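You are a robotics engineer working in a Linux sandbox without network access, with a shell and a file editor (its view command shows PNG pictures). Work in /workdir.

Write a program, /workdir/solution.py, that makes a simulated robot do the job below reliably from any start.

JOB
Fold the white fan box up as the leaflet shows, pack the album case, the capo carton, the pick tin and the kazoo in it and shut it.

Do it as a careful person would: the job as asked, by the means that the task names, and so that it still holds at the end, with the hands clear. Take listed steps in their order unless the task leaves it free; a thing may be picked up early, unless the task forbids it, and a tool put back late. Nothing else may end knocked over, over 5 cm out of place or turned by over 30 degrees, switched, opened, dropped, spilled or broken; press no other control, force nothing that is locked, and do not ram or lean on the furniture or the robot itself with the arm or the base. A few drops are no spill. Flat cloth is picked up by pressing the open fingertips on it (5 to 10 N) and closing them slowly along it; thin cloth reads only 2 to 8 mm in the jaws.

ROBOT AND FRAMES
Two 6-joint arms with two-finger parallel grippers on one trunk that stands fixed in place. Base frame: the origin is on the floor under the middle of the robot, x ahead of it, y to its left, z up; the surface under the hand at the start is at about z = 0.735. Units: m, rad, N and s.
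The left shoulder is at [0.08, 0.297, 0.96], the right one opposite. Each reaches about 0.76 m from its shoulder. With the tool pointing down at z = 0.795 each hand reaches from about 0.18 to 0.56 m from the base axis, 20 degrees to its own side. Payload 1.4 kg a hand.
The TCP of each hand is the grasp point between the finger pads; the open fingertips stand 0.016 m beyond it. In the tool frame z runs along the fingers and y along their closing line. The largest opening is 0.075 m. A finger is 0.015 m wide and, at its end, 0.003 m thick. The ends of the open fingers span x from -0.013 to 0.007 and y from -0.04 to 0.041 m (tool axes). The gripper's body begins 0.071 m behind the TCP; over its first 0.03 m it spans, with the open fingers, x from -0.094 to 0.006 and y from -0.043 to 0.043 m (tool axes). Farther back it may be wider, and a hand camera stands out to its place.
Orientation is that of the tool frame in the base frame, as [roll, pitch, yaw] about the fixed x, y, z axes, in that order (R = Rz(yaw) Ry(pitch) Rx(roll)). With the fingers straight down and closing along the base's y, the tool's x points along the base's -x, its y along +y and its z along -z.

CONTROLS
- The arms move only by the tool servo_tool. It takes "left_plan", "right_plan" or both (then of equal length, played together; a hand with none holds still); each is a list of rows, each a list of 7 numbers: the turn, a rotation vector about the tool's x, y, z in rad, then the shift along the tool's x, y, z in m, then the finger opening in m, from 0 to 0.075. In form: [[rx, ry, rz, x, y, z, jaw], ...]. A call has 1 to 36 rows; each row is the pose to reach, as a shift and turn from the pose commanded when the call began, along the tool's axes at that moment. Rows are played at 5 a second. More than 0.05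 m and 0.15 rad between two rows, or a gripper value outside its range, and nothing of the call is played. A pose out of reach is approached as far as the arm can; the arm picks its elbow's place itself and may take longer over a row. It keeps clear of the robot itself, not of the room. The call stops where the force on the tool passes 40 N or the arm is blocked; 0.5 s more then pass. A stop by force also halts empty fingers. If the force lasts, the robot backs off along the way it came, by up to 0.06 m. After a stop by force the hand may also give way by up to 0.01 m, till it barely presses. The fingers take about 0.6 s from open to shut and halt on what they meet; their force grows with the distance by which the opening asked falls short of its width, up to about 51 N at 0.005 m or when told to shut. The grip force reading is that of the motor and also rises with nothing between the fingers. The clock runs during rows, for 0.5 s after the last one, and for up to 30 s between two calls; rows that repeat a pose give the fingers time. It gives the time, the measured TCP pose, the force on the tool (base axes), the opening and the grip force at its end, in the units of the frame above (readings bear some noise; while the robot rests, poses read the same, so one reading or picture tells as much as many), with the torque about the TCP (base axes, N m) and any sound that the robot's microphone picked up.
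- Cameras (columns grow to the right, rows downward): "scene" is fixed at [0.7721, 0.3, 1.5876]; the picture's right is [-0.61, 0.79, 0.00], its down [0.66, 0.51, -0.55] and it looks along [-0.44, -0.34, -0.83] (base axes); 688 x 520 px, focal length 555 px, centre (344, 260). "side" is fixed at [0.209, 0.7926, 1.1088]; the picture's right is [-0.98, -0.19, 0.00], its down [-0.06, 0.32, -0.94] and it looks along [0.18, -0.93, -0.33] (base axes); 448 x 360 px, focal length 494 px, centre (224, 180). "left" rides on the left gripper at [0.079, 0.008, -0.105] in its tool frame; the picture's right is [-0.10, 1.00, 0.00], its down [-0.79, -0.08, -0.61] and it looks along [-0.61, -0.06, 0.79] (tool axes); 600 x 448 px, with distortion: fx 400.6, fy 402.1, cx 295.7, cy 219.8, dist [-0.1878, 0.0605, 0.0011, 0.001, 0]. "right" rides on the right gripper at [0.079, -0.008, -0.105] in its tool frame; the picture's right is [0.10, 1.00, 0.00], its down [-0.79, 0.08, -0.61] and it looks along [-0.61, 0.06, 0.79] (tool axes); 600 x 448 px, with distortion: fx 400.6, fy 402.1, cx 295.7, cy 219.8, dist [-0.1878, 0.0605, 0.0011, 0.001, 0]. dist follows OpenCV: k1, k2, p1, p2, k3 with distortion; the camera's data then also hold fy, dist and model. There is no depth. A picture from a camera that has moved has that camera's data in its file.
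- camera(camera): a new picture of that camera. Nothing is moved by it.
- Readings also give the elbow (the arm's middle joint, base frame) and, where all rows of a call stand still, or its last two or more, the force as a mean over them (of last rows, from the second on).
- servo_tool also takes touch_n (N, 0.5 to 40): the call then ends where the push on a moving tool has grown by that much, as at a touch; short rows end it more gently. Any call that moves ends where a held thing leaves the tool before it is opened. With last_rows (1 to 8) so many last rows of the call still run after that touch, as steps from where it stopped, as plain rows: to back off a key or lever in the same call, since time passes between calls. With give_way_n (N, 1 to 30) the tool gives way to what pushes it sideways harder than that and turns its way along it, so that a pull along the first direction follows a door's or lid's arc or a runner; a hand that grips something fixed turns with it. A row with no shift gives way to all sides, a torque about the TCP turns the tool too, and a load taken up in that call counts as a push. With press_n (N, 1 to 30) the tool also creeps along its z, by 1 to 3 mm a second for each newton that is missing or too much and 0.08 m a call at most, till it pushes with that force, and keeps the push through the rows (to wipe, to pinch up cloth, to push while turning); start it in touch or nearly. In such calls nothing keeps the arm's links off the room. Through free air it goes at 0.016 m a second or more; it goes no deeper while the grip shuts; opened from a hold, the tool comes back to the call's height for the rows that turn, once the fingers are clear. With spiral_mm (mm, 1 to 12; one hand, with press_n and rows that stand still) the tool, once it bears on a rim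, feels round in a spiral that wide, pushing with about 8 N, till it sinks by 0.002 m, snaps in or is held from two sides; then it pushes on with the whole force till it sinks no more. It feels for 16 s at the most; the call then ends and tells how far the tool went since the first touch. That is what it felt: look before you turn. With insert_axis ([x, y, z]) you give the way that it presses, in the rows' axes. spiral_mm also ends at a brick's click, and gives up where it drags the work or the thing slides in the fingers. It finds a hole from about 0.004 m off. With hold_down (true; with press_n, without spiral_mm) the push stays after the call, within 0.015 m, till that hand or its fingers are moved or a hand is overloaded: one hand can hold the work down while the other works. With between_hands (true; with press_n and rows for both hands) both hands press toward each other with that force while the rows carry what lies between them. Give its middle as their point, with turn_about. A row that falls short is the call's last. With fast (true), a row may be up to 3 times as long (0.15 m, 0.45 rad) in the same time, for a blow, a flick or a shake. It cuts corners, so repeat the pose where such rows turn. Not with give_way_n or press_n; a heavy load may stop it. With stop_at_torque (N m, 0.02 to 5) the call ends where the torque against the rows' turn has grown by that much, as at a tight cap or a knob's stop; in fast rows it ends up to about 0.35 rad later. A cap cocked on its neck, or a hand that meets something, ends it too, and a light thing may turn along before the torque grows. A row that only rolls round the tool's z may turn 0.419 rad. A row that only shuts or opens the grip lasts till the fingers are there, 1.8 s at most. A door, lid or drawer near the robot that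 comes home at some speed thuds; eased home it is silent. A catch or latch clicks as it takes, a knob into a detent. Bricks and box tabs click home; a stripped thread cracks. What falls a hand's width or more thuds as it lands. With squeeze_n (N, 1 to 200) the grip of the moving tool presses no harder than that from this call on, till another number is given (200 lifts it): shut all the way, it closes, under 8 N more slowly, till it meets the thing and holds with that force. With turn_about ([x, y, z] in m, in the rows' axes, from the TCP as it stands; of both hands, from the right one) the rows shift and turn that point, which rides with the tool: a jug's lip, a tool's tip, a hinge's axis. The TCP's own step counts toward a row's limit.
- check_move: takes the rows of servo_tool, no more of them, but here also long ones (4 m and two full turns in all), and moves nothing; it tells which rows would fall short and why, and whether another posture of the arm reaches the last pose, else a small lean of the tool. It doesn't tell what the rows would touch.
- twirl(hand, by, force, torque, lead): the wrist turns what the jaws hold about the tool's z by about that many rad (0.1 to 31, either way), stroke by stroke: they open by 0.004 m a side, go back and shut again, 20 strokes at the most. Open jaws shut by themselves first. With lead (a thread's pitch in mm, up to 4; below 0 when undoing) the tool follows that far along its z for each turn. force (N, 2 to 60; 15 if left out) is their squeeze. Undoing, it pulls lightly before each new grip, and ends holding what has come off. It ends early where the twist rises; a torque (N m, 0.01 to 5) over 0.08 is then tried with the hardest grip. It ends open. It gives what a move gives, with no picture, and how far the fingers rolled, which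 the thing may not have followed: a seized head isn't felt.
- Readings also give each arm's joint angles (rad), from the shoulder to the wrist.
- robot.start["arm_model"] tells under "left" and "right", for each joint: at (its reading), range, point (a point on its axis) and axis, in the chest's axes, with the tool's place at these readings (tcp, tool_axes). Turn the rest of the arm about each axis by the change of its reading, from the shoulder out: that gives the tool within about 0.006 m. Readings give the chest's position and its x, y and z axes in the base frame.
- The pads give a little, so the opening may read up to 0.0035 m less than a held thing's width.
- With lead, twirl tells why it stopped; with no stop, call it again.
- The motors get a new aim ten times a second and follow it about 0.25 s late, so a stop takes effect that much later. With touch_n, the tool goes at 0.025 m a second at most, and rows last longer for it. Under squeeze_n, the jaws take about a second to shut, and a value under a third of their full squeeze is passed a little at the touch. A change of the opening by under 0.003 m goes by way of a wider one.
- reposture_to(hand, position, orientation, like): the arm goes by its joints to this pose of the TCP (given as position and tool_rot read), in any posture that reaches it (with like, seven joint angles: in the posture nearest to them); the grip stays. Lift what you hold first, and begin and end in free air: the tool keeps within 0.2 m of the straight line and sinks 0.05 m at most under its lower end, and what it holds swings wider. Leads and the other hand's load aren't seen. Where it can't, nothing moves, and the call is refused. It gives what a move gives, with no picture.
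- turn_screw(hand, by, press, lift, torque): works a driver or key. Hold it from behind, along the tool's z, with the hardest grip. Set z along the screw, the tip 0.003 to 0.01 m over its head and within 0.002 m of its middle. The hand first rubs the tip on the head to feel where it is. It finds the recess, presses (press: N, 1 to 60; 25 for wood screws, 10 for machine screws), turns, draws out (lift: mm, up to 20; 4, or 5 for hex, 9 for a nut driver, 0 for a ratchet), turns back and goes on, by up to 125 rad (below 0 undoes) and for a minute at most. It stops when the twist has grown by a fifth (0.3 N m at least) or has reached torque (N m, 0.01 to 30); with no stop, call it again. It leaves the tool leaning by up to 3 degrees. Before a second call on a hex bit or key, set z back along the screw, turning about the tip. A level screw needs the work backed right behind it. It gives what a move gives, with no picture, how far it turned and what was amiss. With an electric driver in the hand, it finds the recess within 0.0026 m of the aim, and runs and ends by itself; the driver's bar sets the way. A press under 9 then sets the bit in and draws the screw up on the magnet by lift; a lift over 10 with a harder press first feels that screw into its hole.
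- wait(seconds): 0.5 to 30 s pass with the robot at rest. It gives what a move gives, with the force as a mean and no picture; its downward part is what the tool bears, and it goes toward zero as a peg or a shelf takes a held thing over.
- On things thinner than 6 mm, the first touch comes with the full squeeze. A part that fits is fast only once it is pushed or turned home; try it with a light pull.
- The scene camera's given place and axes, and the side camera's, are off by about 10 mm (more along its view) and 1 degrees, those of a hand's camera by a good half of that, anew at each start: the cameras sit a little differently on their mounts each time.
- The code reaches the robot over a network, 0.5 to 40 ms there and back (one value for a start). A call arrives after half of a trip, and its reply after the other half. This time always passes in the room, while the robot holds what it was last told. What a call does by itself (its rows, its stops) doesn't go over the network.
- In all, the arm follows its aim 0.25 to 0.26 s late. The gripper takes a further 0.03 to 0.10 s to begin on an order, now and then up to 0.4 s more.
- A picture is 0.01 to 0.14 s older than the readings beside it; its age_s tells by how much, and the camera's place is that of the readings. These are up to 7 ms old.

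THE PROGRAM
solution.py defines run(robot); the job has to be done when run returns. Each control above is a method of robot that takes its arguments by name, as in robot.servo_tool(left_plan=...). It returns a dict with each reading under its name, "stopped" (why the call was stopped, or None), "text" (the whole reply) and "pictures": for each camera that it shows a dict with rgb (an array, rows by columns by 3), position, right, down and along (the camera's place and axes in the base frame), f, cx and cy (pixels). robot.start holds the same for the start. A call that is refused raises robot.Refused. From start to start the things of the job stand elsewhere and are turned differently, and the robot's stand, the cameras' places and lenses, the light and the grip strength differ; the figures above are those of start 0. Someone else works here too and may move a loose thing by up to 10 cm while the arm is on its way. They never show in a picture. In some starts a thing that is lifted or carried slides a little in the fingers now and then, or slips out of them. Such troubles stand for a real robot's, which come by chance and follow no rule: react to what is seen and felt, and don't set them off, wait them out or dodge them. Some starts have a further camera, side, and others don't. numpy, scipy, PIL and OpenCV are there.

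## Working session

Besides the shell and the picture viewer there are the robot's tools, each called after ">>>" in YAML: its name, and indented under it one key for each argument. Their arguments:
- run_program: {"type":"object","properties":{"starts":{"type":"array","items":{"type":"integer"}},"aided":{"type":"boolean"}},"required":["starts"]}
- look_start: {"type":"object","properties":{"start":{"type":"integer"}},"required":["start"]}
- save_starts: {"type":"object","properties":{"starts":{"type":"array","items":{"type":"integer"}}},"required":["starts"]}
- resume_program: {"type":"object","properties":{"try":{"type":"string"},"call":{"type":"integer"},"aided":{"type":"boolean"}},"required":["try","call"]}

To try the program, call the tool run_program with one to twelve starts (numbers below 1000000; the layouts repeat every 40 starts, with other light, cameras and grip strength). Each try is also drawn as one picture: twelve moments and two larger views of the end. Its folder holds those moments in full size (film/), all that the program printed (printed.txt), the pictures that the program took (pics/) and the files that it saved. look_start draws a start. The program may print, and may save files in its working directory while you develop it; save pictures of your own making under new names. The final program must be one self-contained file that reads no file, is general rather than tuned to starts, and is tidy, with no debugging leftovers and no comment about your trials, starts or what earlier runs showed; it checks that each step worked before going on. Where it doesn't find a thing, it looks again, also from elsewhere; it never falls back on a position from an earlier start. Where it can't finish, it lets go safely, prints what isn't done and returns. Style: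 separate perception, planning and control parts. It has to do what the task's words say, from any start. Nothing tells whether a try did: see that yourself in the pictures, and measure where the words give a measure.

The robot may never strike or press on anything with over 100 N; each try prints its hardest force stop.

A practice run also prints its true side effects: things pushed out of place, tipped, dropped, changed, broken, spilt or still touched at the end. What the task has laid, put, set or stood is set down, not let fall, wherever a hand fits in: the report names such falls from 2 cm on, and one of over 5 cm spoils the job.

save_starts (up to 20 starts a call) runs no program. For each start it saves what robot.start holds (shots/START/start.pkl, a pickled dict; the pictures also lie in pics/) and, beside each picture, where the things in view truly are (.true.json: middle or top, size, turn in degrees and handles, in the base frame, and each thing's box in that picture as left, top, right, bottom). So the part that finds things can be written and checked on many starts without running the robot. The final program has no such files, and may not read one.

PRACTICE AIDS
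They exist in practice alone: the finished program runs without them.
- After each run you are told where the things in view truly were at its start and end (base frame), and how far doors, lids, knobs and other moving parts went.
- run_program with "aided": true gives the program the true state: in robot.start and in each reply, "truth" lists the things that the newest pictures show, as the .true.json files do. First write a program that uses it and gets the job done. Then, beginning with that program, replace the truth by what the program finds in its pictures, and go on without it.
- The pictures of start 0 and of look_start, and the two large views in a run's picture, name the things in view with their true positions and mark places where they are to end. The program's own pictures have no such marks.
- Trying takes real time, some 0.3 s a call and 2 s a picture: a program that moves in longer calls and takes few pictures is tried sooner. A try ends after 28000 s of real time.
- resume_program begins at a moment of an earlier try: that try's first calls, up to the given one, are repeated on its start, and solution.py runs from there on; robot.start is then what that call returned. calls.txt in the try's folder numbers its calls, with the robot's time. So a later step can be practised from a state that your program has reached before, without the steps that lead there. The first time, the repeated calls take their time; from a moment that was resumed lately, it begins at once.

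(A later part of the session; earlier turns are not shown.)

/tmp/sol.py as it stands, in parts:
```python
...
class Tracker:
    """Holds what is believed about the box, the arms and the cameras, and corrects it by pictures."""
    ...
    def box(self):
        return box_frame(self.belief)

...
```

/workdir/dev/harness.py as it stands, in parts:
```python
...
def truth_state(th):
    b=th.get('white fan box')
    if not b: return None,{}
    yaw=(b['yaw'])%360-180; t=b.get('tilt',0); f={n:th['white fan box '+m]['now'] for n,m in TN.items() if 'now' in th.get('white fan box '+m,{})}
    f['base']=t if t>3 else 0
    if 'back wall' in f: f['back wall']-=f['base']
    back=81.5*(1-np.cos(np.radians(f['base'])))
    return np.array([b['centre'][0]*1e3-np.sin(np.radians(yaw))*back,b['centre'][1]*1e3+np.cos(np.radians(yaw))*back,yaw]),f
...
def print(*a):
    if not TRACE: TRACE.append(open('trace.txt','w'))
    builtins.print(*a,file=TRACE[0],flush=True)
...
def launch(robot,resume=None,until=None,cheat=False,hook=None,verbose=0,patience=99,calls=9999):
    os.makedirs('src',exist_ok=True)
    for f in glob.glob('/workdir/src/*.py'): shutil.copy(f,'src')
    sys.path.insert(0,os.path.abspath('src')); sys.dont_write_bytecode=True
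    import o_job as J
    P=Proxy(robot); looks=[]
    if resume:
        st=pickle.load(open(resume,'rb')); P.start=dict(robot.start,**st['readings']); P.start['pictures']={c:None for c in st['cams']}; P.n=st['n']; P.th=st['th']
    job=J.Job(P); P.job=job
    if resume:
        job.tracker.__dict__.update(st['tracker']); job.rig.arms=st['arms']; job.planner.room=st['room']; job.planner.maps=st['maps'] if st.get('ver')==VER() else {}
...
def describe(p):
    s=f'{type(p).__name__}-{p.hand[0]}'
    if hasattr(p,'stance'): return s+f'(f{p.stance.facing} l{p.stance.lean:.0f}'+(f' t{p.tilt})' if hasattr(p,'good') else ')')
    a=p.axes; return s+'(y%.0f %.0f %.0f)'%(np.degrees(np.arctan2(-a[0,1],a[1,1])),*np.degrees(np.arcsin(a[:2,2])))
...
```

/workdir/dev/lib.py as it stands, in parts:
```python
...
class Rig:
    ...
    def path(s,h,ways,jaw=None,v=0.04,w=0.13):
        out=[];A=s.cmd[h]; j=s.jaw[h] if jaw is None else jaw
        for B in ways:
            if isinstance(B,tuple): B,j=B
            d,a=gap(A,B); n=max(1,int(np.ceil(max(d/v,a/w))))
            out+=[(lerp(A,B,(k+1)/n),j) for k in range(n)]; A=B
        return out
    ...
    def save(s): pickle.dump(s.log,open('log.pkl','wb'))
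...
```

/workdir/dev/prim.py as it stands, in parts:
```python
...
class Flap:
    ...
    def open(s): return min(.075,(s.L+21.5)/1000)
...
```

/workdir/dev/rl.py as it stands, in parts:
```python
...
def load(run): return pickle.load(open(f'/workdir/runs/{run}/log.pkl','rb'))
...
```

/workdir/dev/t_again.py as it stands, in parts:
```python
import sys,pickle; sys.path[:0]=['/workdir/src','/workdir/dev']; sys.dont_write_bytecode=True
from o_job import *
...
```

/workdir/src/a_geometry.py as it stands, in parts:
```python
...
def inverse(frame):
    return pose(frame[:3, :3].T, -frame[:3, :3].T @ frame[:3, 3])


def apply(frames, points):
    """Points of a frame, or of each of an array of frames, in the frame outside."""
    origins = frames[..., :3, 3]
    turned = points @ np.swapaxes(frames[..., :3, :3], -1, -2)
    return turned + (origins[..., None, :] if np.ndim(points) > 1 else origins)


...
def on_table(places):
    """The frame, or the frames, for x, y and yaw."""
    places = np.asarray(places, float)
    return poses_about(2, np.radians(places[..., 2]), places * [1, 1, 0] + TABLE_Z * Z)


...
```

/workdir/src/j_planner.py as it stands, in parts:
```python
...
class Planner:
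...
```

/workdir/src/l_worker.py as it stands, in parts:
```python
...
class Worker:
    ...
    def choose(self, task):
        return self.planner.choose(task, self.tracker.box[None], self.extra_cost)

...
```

View /tmp/a.png

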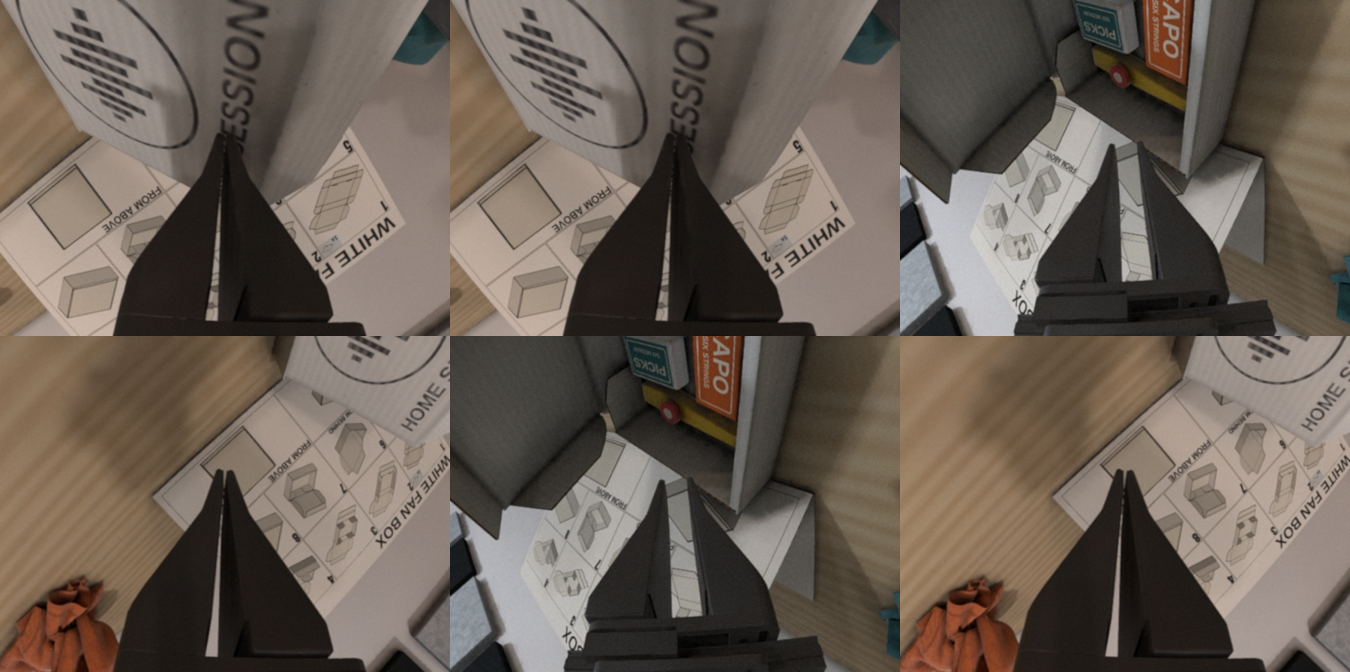

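```bash
cd /workdir; sed -n '/^class Roller/,/^class Handler/p' src/i_styles.py
```

```text
class Roller(Seater):
    """Rolls the inner wall over the ears and down into the box."""

    def on_inner_wall(self, front, top, inner, gap=0.0, rows=3):
        heading, push = front + top + inner, 0 if gap else np.interp(front, (10, 90), (1, 4))
        point = polar(53, front) + polar(7, front + top) + polar(12, heading) + polar(1.5 + gap, heading - 90)
        return self.inner_finger(*(point + [END_CREASE + 3, 1.5]), -40, np.interp(front, (15, 60), (20, 50)),
                                 polar(push, heading + 55), rows)

    def hover(self):
        return raised(self.on_inner_wall(15, 60, 3, 30), 70, jaw=20, pushes=[])

    def get_behind(self, front, top, inner):
        return [self.on_inner_wall(front, top, inner, 22, 5), Way(rows=2)]

    def raise_wall(self, start, end, inner):
        return [self.on_inner_wall(front, 64, inner + 3) for front in np.linspace(start, end, 5)[1:]]

    def outer_finger(self, z, tilt, opening, force, rows=4):
        """With the outer finger against the front wall, the opening tells where the inner one presses."""
        return self.way(END_CREASE + 2.5, z, tilt, self.tip(opening / 2), force, jaw=opening, rows=rows, gliding=True)

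    def ease(self):
        return [self.outer_finger(34, -40, 57, (-5, -3), 6), Way(rows=3)]

    def press_in(self, force):
        """The hand stays tilted, so that the table stops it before the inner finger slides off the wall's edge."""
        return [self.outer_finger(26, -33, 54, (-5, 1 - force)),
                self.outer_finger(9, -31, 52, (-3.5, -force), 5), Way(rows=3)]

    def descend(self):
        return [self.outer_finger(7, -26, 41, (-3, -7)), self.outer_finger(10, -15, 32, (-3, -4)),
                self.outer_finger(12, -5, 24, (-2, -2))]

    def preview(self):
        return [self.hover(), self.get_behind(12, 60, 3)[0], *self.raise_wall(12, 90, 3)[1::2], self.press_in(10)[1],
                self.descend()[-1], self.let_go()[-1]]


class TopPresser(StancePart):
    """Presses on the top of the front wall. The slanted fingertips take its outer edge between them."""
    works = ("front wall",)
    OPENING = 11

    def on_edge(self, v, z, force=None, **options):
        return self.way(v, z, -45, self.tip(-self.OPENING / 2), force, **options)

    def hover(self):
        return self.on_edge(90, 115, (0, 0), jaw=self.OPENING)

    def press(self, force, pull=1.0):
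        return [self.on_edge(75.5, 55, (-pull, -force), rows=int(force / 2.5)), Way(rows=2)]

    def rock(self, force):
        """Presses while it pushes in and pulls out by turns, which frees tabs that rub in their slots."""
        return [way for pull in (4, -2, 4, 0) for way in (self.on_edge(75.5, 55, (-pull, -force), rows=3), Way(rows=2))]

    def take(self, force):
        return [self.on_edge(76, 70, stride=15), Way(rows=2), self.on_edge(76, 55, (0, -2), rows=3)] + self.press(force)

    def let_go(self):
        return [self.on_edge(76, 55, (0, 0), rows=5, jaw=self.OPENING + 8), replace(self.hover(), jaw=None)]

    def preview(self):
        return [self.hover(), self.press(20)[0]]


class Tilter(StancePart):
    """Pushes the tray up about the back crease, which folds the back wall while the lid stays on the table."""
    works = ("base",)
    TILT = -45

    def __init__(self, stance, cost, start):
        super().__init__(stance, cost)
        self.start = start      # the tray's angle when the lid lies on the table

    def at(self, angle, gap=0.0, push=6.0, **options):
        lever = polar(164.5 + gap, angle) + polar(30, angle + 90)
        heading = angle_of(*lever)
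        force = polar(-push, heading) + polar(1.45 * min(1, angle / 10) * (push > 0), heading + 90)
        return self.way(*(lever + [-END_CREASE, 1.5]), self.TILT, self.tip(-4), force, **options)

    def hover(self):
        return raised(self.at(self.start, 22 + self.start / 2, 0), 65 - self.start, jaw=SHUT, pushes=[])

    def touch(self, angle):
        return [self.at(angle, 22, 0, stride=20), Way(rows=6), self.at(angle, 3, 0, rows=2), self.at(angle, rows=4)]

    def tilt(self, angle):
        return [self.at(step, rows=2) for step in (5, 10, 16, 23, 30, 38, 46, 54, 62, 70, 78, 86) if step > angle + 3]

    @staticmethod
    def angle_at(tip):
        return angle_of(*(tip + [END_CREASE, -1.5])) - angle_of(164.5, 30)

    def let_go(self, angle):
        return [self.at(step, push=3, rows=2) for step in (78, 70, 62, 54, 47) if step < angle] + [
            self.at(47, 5, 0, rows=2), self.at(47, 45, 0)]

    def preview(self):
        return [self.hover(), self.at(self.start, 22, 0), self.at(40), self.at(86), self.let_go(86)[-1]]


class Leveller(StancePart):
    """Pushes the tilted tray down by the top of its front wall."""
    works = ("base",)

    def at(self, angle, height, **options):
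        return self.way(*(polar(160, angle) + polar(height, angle + 90) + [-END_CREASE, 1.5]),
                        -25, self.tip(), **options)

    def hover(self, angle=34):
        return self.at(angle, 90, jaw=SHUT, pushes=[])

    def push_down(self, angle):
        return [self.hover(angle), Way(rows=2), self.at(angle, 55, stride=10),
                *(self.at(a, 55, rows=2) for a in np.linspace(angle, 0, 8)[1:]), self.at(0, 115)]

    def preview(self):
        return [self.hover(), self.at(20, 55), self.at(0, 55)]


class LidPusher(StancePart):
    """Pushes the lid from behind, up and over the tray."""
    works = ("back wall",)
    RADIUS = 70

    def behind(self, wall, gap=0.0, **options):
        """Behind the lid's outer edge, for a back wall at this angle."""
        return self.way(-END_CREASE - 206 * cos(wall) + 14 - gap, 206 * sin(wall) - 25, 45, self.tip(4), **options)

    def on_lid(self, lid, radius, wall=90, tilt=45, force=None, **options):
        along, onward = polar(1, 180 - wall - lid), polar(1, 90 - wall - lid)
        point = polar(53.7, 180 - wall) + [-END_CREASE, 1.5] + radius * along - 1.5 * onward
        if np.ndim(force) == 0:
            force = (force or 220 / radius) * (onward - min(0.6, cos(lid) / sin(max(lid, 1))) * along)
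        return self.way(*point, tilt, self.tip(4), force, **options)

    def hover(self, wall=34):
        return raised(self.behind(wall, 45), 50, jaw=SHUT, pushes=[])

    def raise_lid(self, wall):
        return ([self.behind(angle, stride=15) for angle in np.arange(wall, 62, 7)]
                + [self.on_lid(0, 120, angle, force=1, stride=15) for angle in (70, 80, 90)]
                + [self.on_lid(*stage, stride=12) for stage in ((5, 112), (12, 102), (20, 92), (27, 84), (35, 76))]
                + [self.lower(45)])

    def lower(self, lid, force=None):
        return self.on_lid(lid, self.RADIUS, tilt=40, force=force, rows=4)

    def press_shut(self):
        return [self.on_lid(90, self.RADIUS, tilt=35, force=14, rows=8)]

    def preview(self):
        return [self.hover(), self.behind(34, 35), self.on_lid(0, 120), self.lower(45), self.lower(55, (5, -5)),
                self.lower(79, (5.5, -12)), self.press_shut()[0]]


class Tucker(TopPresser):
    """Holds the tray down while the lid comes up, then tucks the flap in behind the front wall."""
    works = ("front wall", "back wall")

    def before_flap(self, v, z, force=None, **options):
        return self.way(v, z, -16, self.tip(-4), force, **options)

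    def stand_back(self):
        return [self.let_go()[0], self.on_edge(92, 72), self.before_flap(108, 88, jaw=SHUT)]

    def withdraw(self):
        return [self.before_flap(80, 68, (0, 0), rows=4), self.before_flap(125, 90), self.before_flap(190, 130)]

    def preview(self):
        return [self.hover(), *self.press(12, 3)[:1] * 3, self.before_flap(67, 88, (-6, -1), jaw=SHUT),
                self.before_flap(66, 66, (-6, 0)), self.withdraw()[-1]]


class Handler(StancePart):
```

View /workdir/runs/106_start77/film.png

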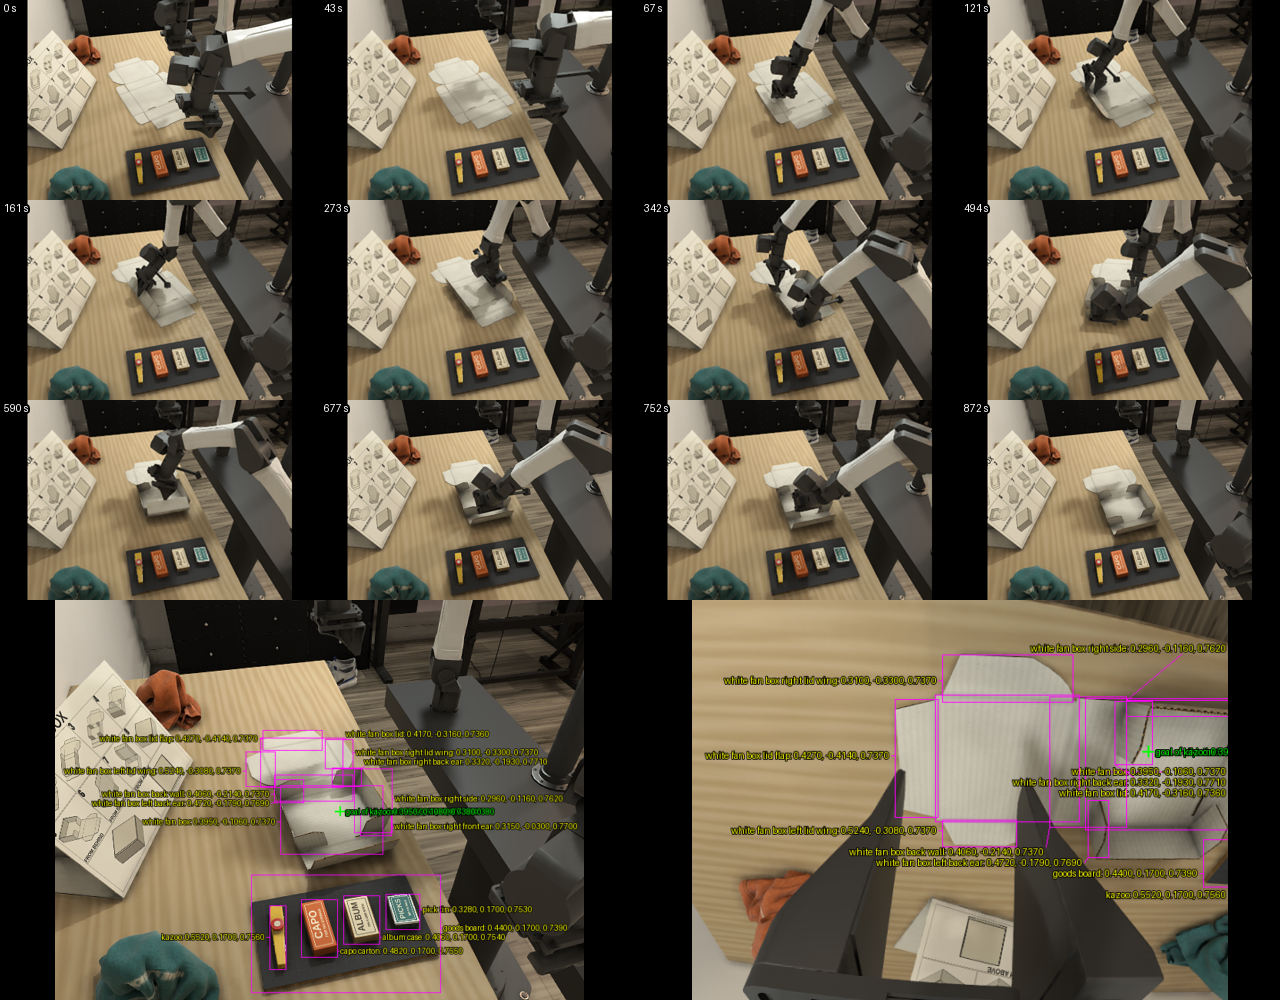

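```bash
cd /workdir; awk '$2>330' runs/106_start77/calls.txt | awk '{printf "%s:%.0f:%s ", $1,$2,substr($4,1,3)} END {print ""}' | fold -w 230; ls runs/106_start77/pics | grep png | tail -70 | tr '\n' ' '; sed -n '/^class Creaser/,/^class Roller/p' src/i_styles.py
```

```text
119:330:ser 120:335:ser 121:342:wai 122:344:ser 123:346:ser 124:346:cam 125:346:cam 126:350:ser 127:354:ser 128:354:cam 129:354:cam 130:356:ser 131:360:ser 132:367:wai 133:369:ser 134:375:ser 135:377:ser 136:377:cam 137:377:cam 13
8:393:ser 139:397:ser 140:397:cam 141:400:ser 142:402:ser 143:404:ser 144:404:cam 145:407:ser 146:410:ser 147:410:cam 148:410:cam 149:412:ser 150:417:ser 151:424:wai 152:425:ser 153:428:ser 154:428:cam 155:428:cam 156:432:ser 157:
433:ser 158:433:cam 159:433:cam 160:436:ser 161:438:ser 162:439:ser 163:442:ser 164:449:ser 165:451:ser 166:453:ser 167:453:cam 168:453:cam 169:457:ser 170:457:cam 171:457:cam 172:460:ser 173:461:ser 174:461:cam 175:469:ser 176:47
1:ser 177:473:ser 178:481:wai 179:485:ser 180:487:ser 181:487:cam 182:487:cam 183:490:ser 184:490:cam 185:490:cam 186:493:ser 187:494:ser 188:494:cam 189:498:ser 190:500:ser 191:503:ser 192:508:ser 193:509:ser 194:513:ser 195:516:
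ser 196:518:ser 197:520:ser 198:521:ser 199:523:ser 200:524:ser 201:527:ser 202:530:ser 203:533:ser 204:536:ser 205:538:ser 206:540:ser 207:540:cam 208:540:cam 209:543:rep 210:546:ser 211:547:rep 212:550:ser 213:550:cam 214:555:se
r 215:558:ser 216:558:cam 217:558:cam 218:558:cam 219:568:rep 220:572:ser 221:572:rep 222:575:ser 223:575:cam 224:577:ser 225:579:ser 226:581:ser 227:581:cam 228:586:ser 229:590:ser 230:590:cam 231:590:cam 232:590:cam 233:592:ser 
234:595:ser 235:596:ser 236:599:ser 237:602:ser 238:604:ser 239:607:ser 240:610:ser 241:612:ser 242:612:rep 243:615:ser 244:615:cam 245:615:cam 246:616:cam 247:619:ser 248:623:ser 249:623:cam 250:627:ser 251:627:cam 252:632:ser 25
3:635:ser 254:635:cam 255:635:cam 256:635:cam 257:636:rep 258:639:ser 259:639:cam 260:641:ser 261:644:ser 262:646:ser 263:649:ser 264:652:ser 265:655:ser 266:659:ser 267:660:ser 268:663:ser 269:663:cam 270:668:ser 271:673:ser 272:
677:ser 273:677:cam 274:677:cam 275:677:cam 276:677:cam 277:677:cam 278:677:cam 279:678:rep 280:681:ser 281:681:cam 282:683:ser 283:685:ser 284:688:ser 285:691:ser 286:694:ser 287:697:ser 288:700:ser 289:702:ser 290:704:ser 291:70
4:cam 292:709:ser 293:714:ser 294:716:ser 295:718:ser 296:718:cam 297:720:ser 298:723:ser 299:726:ser 300:728:ser 301:731:ser 302:734:ser 303:737:ser 304:738:ser 305:741:ser 306:741:cam 307:746:ser 308:750:ser 309:752:ser 310:756:
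ser 311:756:cam 312:758:ser 313:760:ser 314:763:ser 315:765:ser 316:768:ser 317:771:ser 318:774:ser 319:776:ser 320:779:ser 321:779:cam 322:783:ser 323:788:ser 324:790:ser 325:793:ser 326:793:cam 327:795:ser 328:797:ser 329:800:se
r 330:803:ser 331:806:ser 332:808:ser 333:811:ser 334:813:ser 335:816:ser 336:816:cam 337:820:ser 338:825:ser 339:827:ser 340:830:ser 341:830:cam 342:832:ser 343:834:ser 344:837:ser 345:840:ser 346:843:ser 347:846:ser 348:849:ser 
349:851:ser 350:854:ser 351:854:cam 352:858:ser 353:862:ser 354:865:ser 355:868:ser 356:872:ser 
118_right.png 120_right.png 128_right.png 133_right.png 134_left.png 141_right.png 142_left.png 144_right.png 145_left.png 152_right.png 153_left.png 156_right.png 157_left.png 165_right.png 166_left.png 170_right.png 174_right.png 177_right.png 178_left.png 185_right.png 186_left.png 189_left.png 190_right.png 199_left.png 200_right.png 202_left.png 203_right.png 206_left.png 214_left.png 215_right.png 217_left.png 218_right.png 222_left.png 242_left.png 243_right.png 249_left.png 252_scene.png 253_left.png 254_right.png 259_right.png 263_right.png 267_left.png 268_scene.png 269_left.png 281_left.png 282_scene.png 283_left.png 286_scene.png 288_left.png 291_scene.png 292_left.png 293_right.png 296_left.png 306_left.png 311_scene.png 312_left.png 313_right.png 314_scene.png 315_left.png 316_right.png 319_left.png 329_left.png 335_left.png 345_left.png 351_left.png 361_left.png 367_left.png 377_left.png 382_left.png 393_left.png class Creaser(FrontWorker):
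    """Bends the crease of the wall top well over, with the jaws as a fork, so that the tabs can reach their slots."""
    works = ("front wall",)
    FORK, HINGE = 26, 134.5

    def astride(self, angle, radius, **options):
        return self.way(*(polar(radius, angle) + [END_CREASE, 1.5]), angle - 90, self.tip(), **options)

    def hover(self, angle=45):
        return self.astride(angle, FRONT_REACH + 30, jaw=45, pushes=[])

    def press_flat(self, angle):
        ways = [self.hover(angle), Way(rows=2), self.astride(angle, 44, stride=18), Way(jaw=self.FORK, rows=3)]
        for share in (0.75, 0.5, 0.25, 0):
            point = polar(44, share * angle) + polar(1.5, share * angle + 90) + [END_CREASE, 1]
            ways.append(self.inner_finger(*point, share * (angle - 90), self.FORK, (0, 9 * share - 9), 4))
        return ways + [self.inner_finger(self.HINGE - 4, 2, 12, 16, (0, -9), 4)]

    def pinched(self, tilt, **options):
        return self.way(*(polar(6, 90 + tilt) + [self.HINGE, 1.2]), tilt, self.tip(), **options)

    def pinch(self):
        return [self.way(self.HINGE - 1, 3, 15, self.tip(), (0, -7), jaw=0, rows=8)]

    def bend(self):
        return [self.pinched(24, pushes=[self.push(4, 0, self.tip()), self.push(-4, -6, self.tip() - 40 * Z)], rows=4)]

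    def let_go(self):
        return [self.pinched(-15, force=(0, -3)), Way(jaw=45, rows=3),
                self.way(self.HINGE + 12, 110, -15, self.tip(), pushes=[])]

    def preview(self):
        return [self.hover(), *self.press_flat(45)[2::3], replace(self.bend()[0], jaw=3), self.let_go()[-1]]


class Seater(FrontWorker):
    """Pinches the inner wall, which hangs in the box, to the front wall."""
    works = ("front wall",)
    MIDDLE = END_CREASE - 3.5

    def hover(self):
        return self.way(self.MIDDLE - 8, 100, 0, self.tip(), jaw=50, pushes=[])

    def straddle(self):
        return [self.way(self.MIDDLE - 8, 14, 0, self.tip(), stride=18), Way(rows=2)]

    def close_in(self):
        return [self.way(self.MIDDLE, 8, 0, self.tip(), (0, -3), jaw=15, rows=6, gliding=True), Way(rows=3)]

    @staticmethod
    def nudge(opening):
        return [Way(jaw=opening, rows=7), Way(jaw=opening + 3.2, rows=4)]

    def let_go(self):
        return [Way(jaw=30, pushes=[], rows=3), self.way(self.MIDDLE, 90, 0, self.tip())]

    def preview(self):
        return [self.hover(), self.close_in()[0]]


class Roller(Seater):
```

```bash
cd /workdir; python - <<'E'
from PIL import Image, ImageDraw
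fs=['222_left','242_left','243_right','249_left','253_left','254_right','263_right','267_left','281_left','288_left','306_left','335_left']
W=Image.new('RGB',(400*4,299*3))
for i,f in enumerate(fs):
    m=Image.open(f'runs/106_start77/pics/{f}.png').resize((400,299)); ImageDraw.Draw(m).text((5,5),f,fill='yellow'); W.paste(m,(400*(i%4),299*(i//4)))
W.save('/tmp/a.png')
E
```

```text
(no output)
```

View /tmp/a.png

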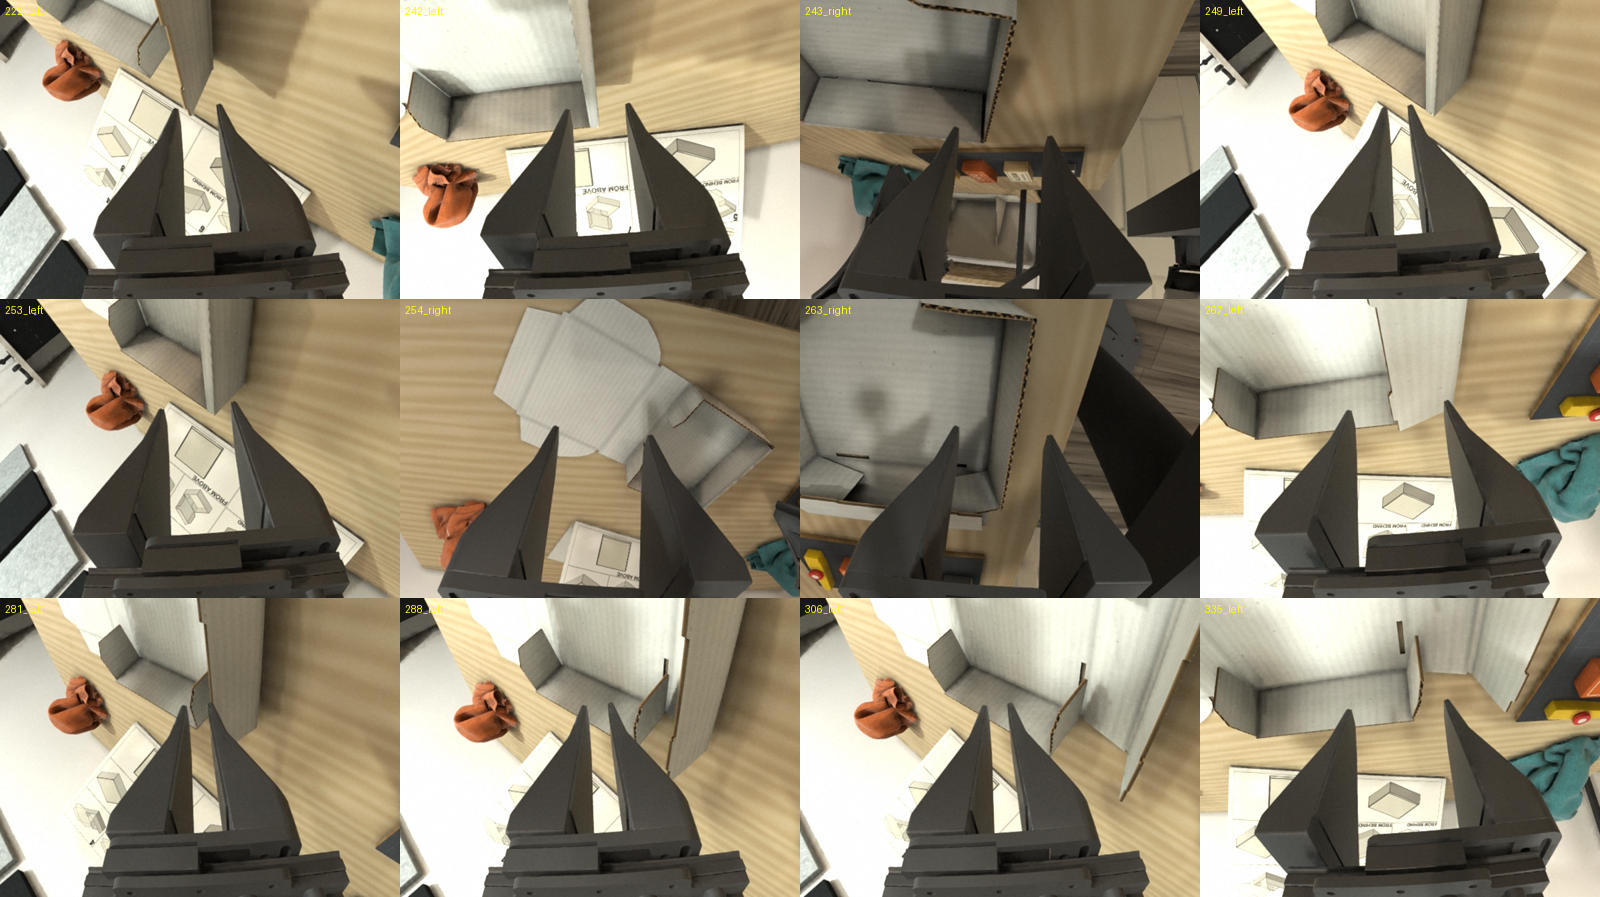

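```bash
cd /workdir; cat src/g_tracker.py src/k_control.py
```

```text
from g_goods import *
# ======================================================================================================================
# Perception: keeping track of the box
# ======================================================================================================================

GOOD_FIT, SURE_FIT = 0.5, 0.62


class Tracker:
    """Holds what is believed about the box, the arms and the cameras, and corrects it by pictures."""

    def __init__(self):
        self.belief = first_belief()
        self.random = np.random.default_rng(0)
        self.last_joints = {hand: np.zeros(6) for hand in HANDS}
        self.locked = ()

    @property
    def box(self):
        return box_frame(self.belief)

    @property
    def folds(self):
        return fold_angles(self.belief)

    def expect(self, folds):
        """Takes note of angles and their spreads, by name, that folds should have now."""
        self.belief = self.belief.assuming(folds)

    def lock(self, folds):
        """Takes note of folds that can't change any more."""
        self.expect({name: (angle, 0.3) for name, angle in folds.items()})
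        self.locked = tuple(folds)

    def unsettle(self, shift=3.0, turn_by=1.0, folds=1.0):
        """Takes note that the box was touched."""
        self.belief.loosen("box", [shift, shift, turn_by])
        for name, angle in self.folds.items():
            if abs(angle) > 5 and name not in self.locked:
                self.belief.loosen(name, folds)

    def note_posture(self, view):
        if view.camera in HANDS:
            joints = view.joints[view.camera]
            kept = np.exp(-(length(joints - self.last_joints[view.camera]) / 0.7) ** 2)
            self.belief.fade(view.camera + " slack", min(kept, 0.95), SLACK)
            self.last_joints[view.camera] = joints

    def fit_box(self, prior, view):
        """The belief after one picture, the log odds that the picture supports it, and the share of matched edges."""
        free = free_pixels(prior, view)

        def model(belief):
            edges = unmasked(box_edges(view, camera_pose(belief, view), box_frame(belief), fold_angles(belief)),
                             view, free)
            return edges, box_slopes(belief, view, edges)

        belief, edges, matched = fit_edges(view, prior, prior, model, free, self.random)
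        odds = 2 * edges.weights @ (matched - 0.42 * edges.chances)
        surprise = length(np.linalg.solve(prior.root(), belief.mean - prior.mean)) ** 2 / 2
        return belief, odds - surprise, edges.weights @ matched / (edges.weights @ edges.chances + 2)

    def best_fit(self, prior, views, states):
        """The belief after pictures, for the state of the folds that they support most; None if they support none.

        The first state is the likeliest.
        """
        results = []
        for number, state in enumerate(states):
            belief, supports = prior.assuming(state), []
            for view in views:
                fitted, odds, share = self.fit_box(belief, view)
                if share > GOOD_FIT and odds > 0:
                    belief, supports = fitted, supports + [odds]
            if supports:
                results.append((belief, sum(supports) - 2.0 * (number > 0)))
        if len(results) < 2:
            return results[0][0] if results else None
        beliefs, totals = zip(*results)
        return beliefs[np.argmax(totals + 0.7 * sum(colour_odds(beliefs, view) for view in views))]

    def correct(self, views, doubts=()):
        """Corrects the belief by pictures of one moment. Doubts are other states of the folds that may be the case.

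        Returns whether a picture showed the box near where it was expected.
        """
        for view in views:
            self.note_posture(view)
        prior = self.belief
        expected = {name: (prior[name][0], prior.spread(name)[0]) for doubt in doubts for name in doubt}
        states = [{**expected, **doubt} for doubt in ({}, *doubts)]
        fitted = self.best_fit(prior, views, states)
        if fitted is None:
            return False
        if doubts:
            # With the box in its place, the states are compared on equal terms.
            placed = fitted.copy()
            placed.covariance += 0.03 * prior.covariance
            fitted = self.best_fit(placed, views, states) or fitted
        self.belief = fitted
        return True

    def search(self, view, middle, spans, doubts=()):
        """Looks for the box within spans in x, y and yaw around a place, with its folds as expected or as doubted."""
        finds = []
        for state in ({}, *doubts):
            prior = self.belief.assuming(state)
            place, contrast = search_box(prior, view, middle, spans)
            prior.reset("box", place, [12, 12, 3])
            fitted, odds, share = self.fit_box(prior, view)
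            if contrast > 0.2 and share > SURE_FIT and odds > 6:
                finds.append((odds, fitted["box"]))
        if finds:
            self.belief.reset("box", max(finds, key=lambda find: find[0])[1], [8, 8, 2])
        return bool(finds) and self.correct([view], doubts)

    def gauge(self, view):
        """Corrects the belief by a hand's picture, allowing for an arm that stands much farther off than most do."""
        self.fit_fingers(view)
        wide, joints = self.belief.copy(), self.belief.parts[view.camera + " joints"]
        wide.covariance[joints, joints] *= 4
        if self.fit_box(wide, view)[1] > self.fit_box(self.belief, view)[1] + 6:
            self.belief = wide
        return self.correct([view])

    def fit_fingers(self, view):
        """Corrects the mount of a hand's camera by the outlines of the open fingers."""
        belief, edges, matched = fit_edges(view, self.belief, self.belief, lambda state: finger_edges(state, view),
                                           None, self.random)
        if edges.weights @ matched > GOOD_FIT * edges.weights @ edges.chances:
            self.belief = belief
from g_tracker import *
from h_ways import *
# ======================================================================================================================
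# Control
# ======================================================================================================================

ROWS_A_CALL = 36
FULL_SQUEEZE = 200
FREE_STEP, LOADED_STEP = 0.13, 0.06
JOINT_SLOWNESS = np.array([1, 1, 1, 0.7, 0.7, 0.5])


class Interrupted(Exception):
    """A move ended before its last row."""


@dataclass
class Command:
    tool: np.ndarray
    jaw: float
    joint_step: float          # the most that a joint may turn in a row on the way there


@dataclass
class ArmState:
    command: np.ndarray        # the pose last sent to the arm
    joints: np.ndarray         # the readings that it is meant to give
    jaw: float
    heading: np.ndarray = field(default_factory=lambda: np.zeros(6))   # for each joint, the way it last went
    wrench: np.ndarray = field(default_factory=lambda: np.zeros(6))
    in_step: bool = True       # whether the command is known
    was_stopped: bool = False  # whether a stop has left it known only roughly


class Rig:
    """Moves the soft arms to true poses: it allows for their errors, their friction and the loads that they bear."""

    def __init__(self, robot, tracker):
        self.robot, self.tracker = robot, tracker
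        self.readings = robot.start
        self.has_clicked = False
        self.arms = {hand: self.resting(hand, in_step=False) for hand in HANDS}

    def resting(self, hand, in_step=True):
        tool = tool_reading(self.readings, hand)
        return ArmState(tool, joints_for(hand, tool), min(self.width(hand), WIDEST), in_step=in_step)

    def width(self, hand):
        return 1000 * self.readings[hand + "_width"]

    def grip_force(self, hand):
        return self.readings[hand + "_grip_force"]

    def aimed(self, hand):
        return true_posture(self.tracker.belief, hand, self.arms[hand].joints)

    def measured(self, hand):
        """The true pose of the tool, by the readings and the load."""
        posture = true_posture(self.tracker.belief, hand, joints_for(hand, tool_reading(self.readings, hand)))
        return Posture(hand, posture.joints - JOINT_FLEX * posture.torques(self.arms[hand].wrench)).tool

    def check_arrival(self, hand):
        """Makes sure that a hand in free air stands where it was sent."""
        distance, angle = separation(tool_reading(self.readings, hand), self.arms[hand].command)
        if distance > 22 or angle > 5:
            self.arms[hand] = self.resting(hand, in_step=False)
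            raise Interrupted(f"the {hand} hand is off its way")

    def forget_stops(self):
        """For hands in free air: has them take a fresh command before they next move, if they were stopped."""
        for arm in self.arms.values():
            arm.in_step &= not arm.was_stopped

    def view(self, camera):
        return View(camera, self.robot.camera(camera=camera)["pictures"][camera], self.readings)

    def take(self, reply):
        self.readings = reply
        self.has_clicked |= any("heard" in line and "click" in line for line in reply["text"].splitlines())

    def wait(self, seconds):
        self.take(self.robot.wait(seconds=seconds))

    def reposture(self, hand, tool):
        """Goes by the joints to a pose of the readings. This unloads the arm and makes its command known."""
        tool = Posture(hand, nearest_reachable(hand, joints_for(hand, tool))).tool
        try:
            self.take(self.robot.reposture_to(hand=hand, position=(tool[:3, 3] / 1000).tolist(),
                                              orientation=Rotation.from_matrix(tool[:3, :3]).as_euler("xyz").tolist()))
        except self.robot.Refused as refusal:
            self.arms[hand].in_step = True
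            raise Interrupted(str(refusal)) from refusal
        self.arms[hand] = ArmState(tool, joints_for(hand, tool), self.arms[hand].jaw)

    def commands(self, hand, frame, ways):
        """The command for each row of a path in a frame."""
        if not self.arms[hand].in_step:
            self.reposture(hand, tool_reading(self.readings, hand))
        arm, back = self.arms[hand], inverse(frame)
        rows = path_rows(ways, back @ self.aimed(hand).tool, turned_wrench(back, arm.wrench), arm.jaw)
        commands = []
        for tool, wrench, jaw in rows:
            posture = Posture(hand, joints_for(hand, frame @ tool))
            joints = nearest_reachable(hand, readings_for(self.tracker.belief, posture))
            arm.heading = np.clip(arm.heading + (joints - arm.joints) / np.radians(0.15), -1, 1)
            arm.joints, arm.wrench, arm.jaw = joints, turned_wrench(frame, wrench), jaw
            lead = posture.friction_band() * arm.heading + posture.torques(arm.wrench) * JOINT_GIVE
            command = Posture(hand, nearest_reachable(hand, joints + lead)).tool
            commands.append(Command(command, jaw, LOADED_STEP if length(wrench[:3]) > 7 else FREE_STEP))
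        return commands

    def rows_through(self, goals):
        """Rows, each with a command for each hand, that go through the goals in steps that the arms can follow."""
        last, rows = {hand: self.arms[hand].command for hand in goals[0]}, []
        for goal in goals:
            count = 1
            for hand, command in goal.items():
                distance, angle = separation(last[hand], command.tool)
                turned = np.abs(joints_for(hand, command.tool) - joints_for(hand, last[hand])) * JOINT_SLOWNESS
                count = max(count, int(np.ceil(max(distance / 48, angle / 8.3, turned.max() / command.joint_step))))
            rows += [{hand: replace(command, tool=between(last[hand], command.tool, share))
                      for hand, command in goal.items()}
                     for share in np.arange(1, count + 1) / count]
            last = {hand: command.tool for hand, command in goal.items()}
        return rows

    def move(self, paths, frame=np.eye(4), squeeze=None, holding=False, jolts=0):
        """Plays paths, given by hand in a frame, together.

        Unless holding, it goes on where card leaves the fingers. It also goes on after so many jolts of snapping card.
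        """
        commands = {hand: self.commands(hand, frame, ways) for hand, ways in paths.items()}
        rows = self.rows_through([{hand: steps[min(number, len(steps) - 1)] for hand, steps in commands.items()}
                                  for number in range(max(map(len, commands.values())))])
        while rows:
            stopped = self.play(rows[:ROWS_A_CALL], squeeze)
            if "out of reach" in self.readings["text"]:
                self.arms.update({hand: self.resting(hand, in_step=False) for hand in (HANDS if stopped else paths)})
                raise Interrupted("a pose was out of reach")
            if not stopped:
                rows = rows[ROWS_A_CALL:]
            elif "left the tool" in stopped and not holding:
                rows = self.taken_up_again(rows, stopped)
            elif "force" in stopped and jolts:
                rows, jolts = self.taken_up_again(rows, stopped), jolts - 1
            else:
                self.arms = {hand: replace(self.resting(hand), was_stopped=True) for hand in HANDS}
                raise Interrupted(stopped)

    def taken_up_again(self, rows, stopped):
        """The rows that a stop has left, for both hands, as it has unloaded both."""
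        number = re.search(r"row (\d+)", stopped)
        still = {hand: Command(arm.command, arm.jaw, LOADED_STEP) for hand, arm in self.arms.items()}
        for hand, arm in self.arms.items():
            arm.command, arm.was_stopped = tool_reading(self.readings, hand), True
        first = min(int(number.group(1)) if number else ROWS_A_CALL, len(rows)) - 1
        return self.rows_through([{**still, **row} for row in rows[first:]])

    def play(self, rows, squeeze):
        """Sends rows to the robot, and tells why it stopped, if it did."""
        options = {} if squeeze is None else {"squeeze_n": squeeze}
        for hand in rows[0]:
            steps = [(inverse(self.arms[hand].command) @ row[hand].tool, row[hand].jaw) for row in rows]
            options[hand + "_plan"] = [[*rotation_vector(step[:3, :3]).tolist(), *(step[:3, 3] / 1000).tolist(),
                                        float(np.clip(jaw, 0, WIDEST)) / 1000] for step, jaw in steps]
            self.arms[hand].command = rows[-1][hand].tool
        try:
            self.take(self.robot.servo_tool(**options))
        except self.robot.Refused as refusal:
            self.arms = {hand: self.resting(hand, in_step=False) for hand in HANDS}
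            raise Interrupted(str(refusal)) from refusal
        return self.readings["stopped"]
```

```bash
cd /workdir; for d in runs/10[1-4]_start*; do [ -f $d/trace.txt ] || continue; echo "$d: $(awk '/^inner wall/{f=1} /^back wall/{f=0} f' $d/trace.txt | grep -E 'Roller|Seater|TopPresser|heard|stopped|carry|LOST' | sed -E 's/\(f[^)]*\)//g; s/WallHolder-r//; s/ +/ /g; s/the force on.*//; s/\(right hand\)//' | cut -c1-44 | tr '\n' ';')"; done | cut -c1-250
```

```text
runs/101_start12:  carry to [ 370. -195. 0.]; Roller-l ; [203] ['seat_tabs:209'] stopped in row 8 (l; [204] ['seat_tabs:209'] heard: click, click;
runs/101_start15: 
runs/101_start19:  Roller-l ; [211] ['roll_inner_wall:198'] stopped in ro; [215] ['seat_tabs:212'] stopped in row 2 (l; [216] ['seat_tabs:212'] heard: click, click;
runs/101_start26:  Roller-l ; [216] ['roll_inner_wall:196'] stopped in ro; interrupted: stopped in row 16 (left hand):; Roller-l ; [234] ['roll_inner_wall:196'] stopped in ro; [235] ['roll_inner_wall:196'] stopped in ro; [240] ['seat_tabs:212'] heard
runs/101_start27:  carry to [ 370. -220. 0.]; Roller-l ; [170] ['roll_inner_wall:196'] stopped in ro; [172] ['roll_inner_wall:198'] stopped in ro; [176] ['seat_tabs:212'] stopped in row 2 (l; [178] ['seat_tabs:212'] heard: click, click;
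runs/101_start28:  carry to [ 395. -220. 0.]; Roller-l ; [207] ['roll_inner_wall:196'] stopped in ro; [209] ['roll_inner_wall:198'] stopped in ro; [213] ['seat_tabs:212'] stopped in row 2 (l; [214] ['seat_tabs:212'] heard: click, click;
runs/101_start30: 
runs/101_start35:  Roller-l ; [208] ['seat_tabs:212'] stopped in row 2 (l; [209] ['seat_tabs:212'] heard: click, click;
runs/101_start38:  Roller-l ; [180] ['roll_inner_wall:196'] stopped in ro; [181] ['roll_inner_wall:196'] stopped in ro; interrupted: stopped in row 4 (left hand): ; [199] ['roll_inner_wall:196'] stopped in ro; [202] ['roll_inner_wall:198'] stopped in
runs/101_start39:  Roller-l ; [196] ['roll_inner_wall:196'] stopped in ro; interrupted: stopped in row 15 (left hand):; carry to [ 395. -170. 0.]; Roller-l ; [229] ['seat_tabs:212'] stopped in row 3 (l; [231] ['seat_tabs:212'] heard: click, click;
runs/102_start12:  carry to [ 370. -195. 0.]; Roller-l ; [203] ['seat_tabs:218'] stopped in row 2 (l; [207] ['seat_tabs:218'] stopped in row 4 (l; TopPresser-l; [219] ['press_tabs:229'] heard: click, clic;
runs/102_start15:  Roller-l ; [195] ['roll_inner_wall:209'] heard: click,;
runs/102_start16:  carry to [ 370. -195. 0.]; Roller-l ; [246] ['roll_inner_wall:202'] stopped in ro; [248] ['roll_inner_wall:204'] stopped in ro; [252] ['seat_tabs:218'] stopped in row 3 (l; [254] ['seat_tabs:218'] stopped in row 2 (l; [255] ['seat_
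runs/102_start17:  Roller-l ; [189] ['roll_inner_wall:202'] stopped in ro; [196] ['seat_tabs:218'] stopped in row 3 (l; [197] ['seat_tabs:218'] heard: click, click;
runs/102_start18:  Roller-l ; [203] ['seat_tabs:215'] stopped in row 8 (l; [206] ['seat_tabs:218'] stopped in row 3 (l; [208] ['seat_tabs:218'] stopped in row 2 (l; [209] ['seat_tabs:218'] heard: click, click;
runs/102_start20:  Roller-l ; [204] ['roll_inner_wall:206'] stopped in ro; [206] ['seat_tabs:215'] heard: click, click; [206] ['seat_tabs:215'] stopped in row 9 (l;
runs/102_start21: 
runs/102_start26:  Roller-l ; [187] ['seat_tabs:218'] heard: click, click; [187] ['seat_tabs:218'] stopped in row 2 (l;
runs/102_start28:  carry to [ 395. -220. 0.]; Roller-l ; [204] ['seat_tabs:218'] stopped in row 7 (l; [206] ['seat_tabs:218'] stopped in row 4 (l; [209] ['seat_tabs:218'] stopped in row 5 (l; [210] ['seat_tabs:218'] heard: click, click;
runs/102_start35:  Roller-l ; [203] ['roll_inner_wall:202'] stopped in ro; [208] ['seat_tabs:218'] stopped in row 2 (l; [209] ['seat_tabs:218'] heard: click, click;
runs/102_start38:  carry to [ 370. -220. 0.]; Roller-l ; [217] ['seat_tabs:218'] heard: click, click; [217] ['seat_tabs:218'] stopped in row 3 (l;
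runs/102_start8:  carry to [ 370. -195. 0.]; Roller-l ; [219] ['roll_inner_wall:204'] stopped in ro; [223] ['seat_tabs:218'] stopped in row 2 (l; [225] ['seat_tabs:218'] heard: click, click;
runs/103_start21:  Roller-l ; [198] ['roll_inner_wall:221'] stopped in ro; [201] ['seat_tabs:233'] stopped in row 3 (l; [205] ['seat_tabs:233'] stopped in row 4 (l; [207] ['seat_tabs:233'] heard: click, click;
runs/104_start12:  carry to [ 370. -195. 0.]; Roller-l ; [187] ['roll_inner_wall:217'] stopped in ro; [194] ['seat_tabs:233'] stopped in row 5 (l; [195] ['seat_tabs:233'] heard: click, click;
runs/104_start15:  Roller-l ; [193] ['seat_tabs:233'] stopped in row 6 (l; [195] ['seat_tabs:233'] heard: click, click;
runs/104_start16:  carry to [ 370. -195. 0.]; Roller-l ; [209] ['roll_inner_wall:219'] stopped in ro; interrupted: stopped in row 2 (left hand): ; Roller-l ; [227] ['roll_inner_wall:217'] stopped in ro; [229] ['roll_inner_wall:217'] stopped in ro; in
runs/104_start18:  Roller-l ; [169] ['roll_inner_wall:217'] stopped in ro; interrupted: stopped in row 18 (left hand):; Roller-l ; [187] ['roll_inner_wall:217'] stopped in ro; interrupted: stopped in row 20 (left hand):; Roller-l ; [205] ['roll_inner
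runs/104_start22:  Roller-l ; [203] ['seat_tabs:233'] heard: click, click; [203] ['seat_tabs:233'] stopped in row 2 (l;
runs/104_start23:  Roller-l ; [181] ['roll_inner_wall:217'] stopped in ro; [182] ['roll_inner_wall:217'] stopped in ro; interrupted: stopped in row 3 (left hand): ; Roller-l ; [205] ['seat_tabs:233'] stopped in row 3 (l; TopPresser-l; [219] ['press_t
runs/104_start24:  Roller-l ; [205] ['roll_inner_wall:217'] stopped in ro; [213] ['seat_tabs:233'] stopped in row 4 (l; TopPresser-l; [225] ['press_tabs:244'] heard: click, clic;
runs/104_start29:  Roller-l ; [209] ['seat_tabs:233'] stopped in row 2 (l; TopPresser-l; [224] ['press_tabs:244'] heard: click, clic;
runs/104_start31:  Roller-l ; [176] ['roll_inner_wall:217'] stopped in ro; [181] ['seat_tabs:233'] stopped in row 2 (l; [182] ['seat_tabs:233'] heard: click, click;
runs/104_start32:  Roller-l ; [227] ['seat_tabs:233'] stopped in row 2 (l; [230] ['seat_tabs:233'] heard: click, click;
runs/104_start33:  Roller-l ; [181] ['roll_inner_wall:219'] stopped in ro; [185] ['seat_tabs:233'] stopped in row 2 (l; [186] ['seat_tabs:233'] heard: click, click;
runs/104_start35:  Roller-l ; [194] ['roll_inner_wall:217'] stopped in ro; [195] ['roll_inner_wall:217'] stopped in ro; [201] ['seat_tabs:233'] stopped in row 4 (l; [203] ['seat_tabs:233'] stopped in row 3 (l; TopPresser-l; [216] ['press_tabs:244'] h
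```

```bash
cd /workdir; cat > dev/t_lidw.py <<'E'
import sys,pickle,glob; sys.path[:0]=['/workdir/src','/workdir/dev']; sys.dont_write_bytecode=True
from o_job import *
from harness import describe,truth_state
for f in sorted(glob.glob('/workdir/runs/10[1-5]_start*/lid.pkl')):
    st=pickle.load(open(f,'rb'))
    T=Tracker(); T.__dict__.update(st['tracker']); P=Planner(T); P.room=st['room']
    L=pickle.load(open(f.replace('lid.pkl','log.pkl'),'rb'))
    tb0=truth_state(st['th'])[0]; tb1,tf=L['calls'][-1]['truth']
    w,parts=P.choose(P.stages['lid'][0],T.box[None])
    d=apply(inverse(on_table(tb0)),on_table(tb1)[:3,3])[:2]
    print(f.split('/')[3],tb0.round(),round(float(w),1),' '.join(describe(p)[-5:] for p in parts),'moved',d.round(),round(tb1[2]-tb0[2]),'lid',round(tf['lid']),'calls',L['calls'][-1]['n']-st['n'])
E
python dev/t_lidw.py; ls -d runs/*_start0 | tail -3; ls runs/09*_start0/*.pkl | head -3
```

```text
101_start19 [ 397. -124.   13.] 22.3  l10)  l30) moved [0. 2.] 0 lid 93 calls 24
101_start27 [ 351. -125.    0.] 19.5  l10)  l10) moved [0. 4.] 1 lid 92 calls 24
101_start28 [ 426. -118.  -17.] 19.4  l18)  l10) moved [ 9. 77.] 19 lid 12 calls 72
101_start38 [ 363. -154.    7.] 8.1  l10)  l20) moved [64. 74.] 2 lid 17 calls 76
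102_start16 [ 383. -171.   -6.] 22.1  l18)  l20) moved [39. 35.] 20 lid 59 calls 47
102_start17 [406. -95.  -1.] 25.0  l18)  l20) moved [1. 7.] 1 lid 92 calls 24
102_start20 [377. -45.  -3.] 22.3  l18)  l10) moved [-0.  6.] 1 lid 93 calls 24
102_start26 [371. -20. -12.] 14.4  l18)  l10) moved [-4. 67.] 8 lid 92 calls 53
102_start28 [ 361. -113.    2.] 22.3  l10)  l10) moved [-1.  5.] 1 lid 92 calls 24
102_start35 [ 389. -161.   11.] 15.4  l10)  l30) moved [ 27. 139.] 1 lid 40 calls 75
102_start38 [ 382. -122.    6.] 22.8  l10)  l20) moved [1. 3.] -1 lid 92 calls 24
102_start8 [ 372. -189.   -4.] 24.8  l18)  l20) moved [1. 5.] 1 lid 93 calls 24
103_start21 [366. -20. -17.] 7.2  l18)  l10) moved [34. 38.] 16 lid 94 calls 52
104_start12 [ 366. -164.   -1.] 18.0  l18)  l20) moved [ 1. -2.] -1 lid -1 calls 16
104_start15 [ 398. -118.   -3.] 25.0  l18)  l20) moved [1. 5.] 1 lid 92 calls 24
104_start18 [380. -24. -10.] 22.3  l18)  l10) moved [2. 7.] 1 lid 93 calls 24
104_start22 [ 390. -115.    0.] 25.0  l18)  l20) moved [0. 3.] 1 lid 92 calls 24
104_start23 [426. -46.   0.] 25.0  l18)  l20) moved [-1.  4.] 1 lid 92 calls 24
104_start24 [482. -52. -26.] 22.8  l26)  l20) moved [-2. 13.] 4 lid 93 calls 24
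104_start29 [ 431. -120.   -2.] 25.0  l18)  l20) moved [1. 4.] 1 lid 92 calls 24
104_start31 [ 401. -159.   -6.] 25.0  l18)  l20) moved [1. 4.] 1 lid 92 calls 24
104_start32 [ 399. -126.   -3.] 25.0  l18)  l20) moved [-0.  6.] 2 lid 93 calls 24
104_start35 [ 402. -125.    8.] 22.3  l10)  l30) moved [3. 5.] 1 lid 92 calls 24
runs/088_start0
runs/089_start0
runs/090_start0
runs/090_start0/album_case.pkl
runs/090_start0/capo_carton.pkl
runs/090_start0/kazoo.pkl
```

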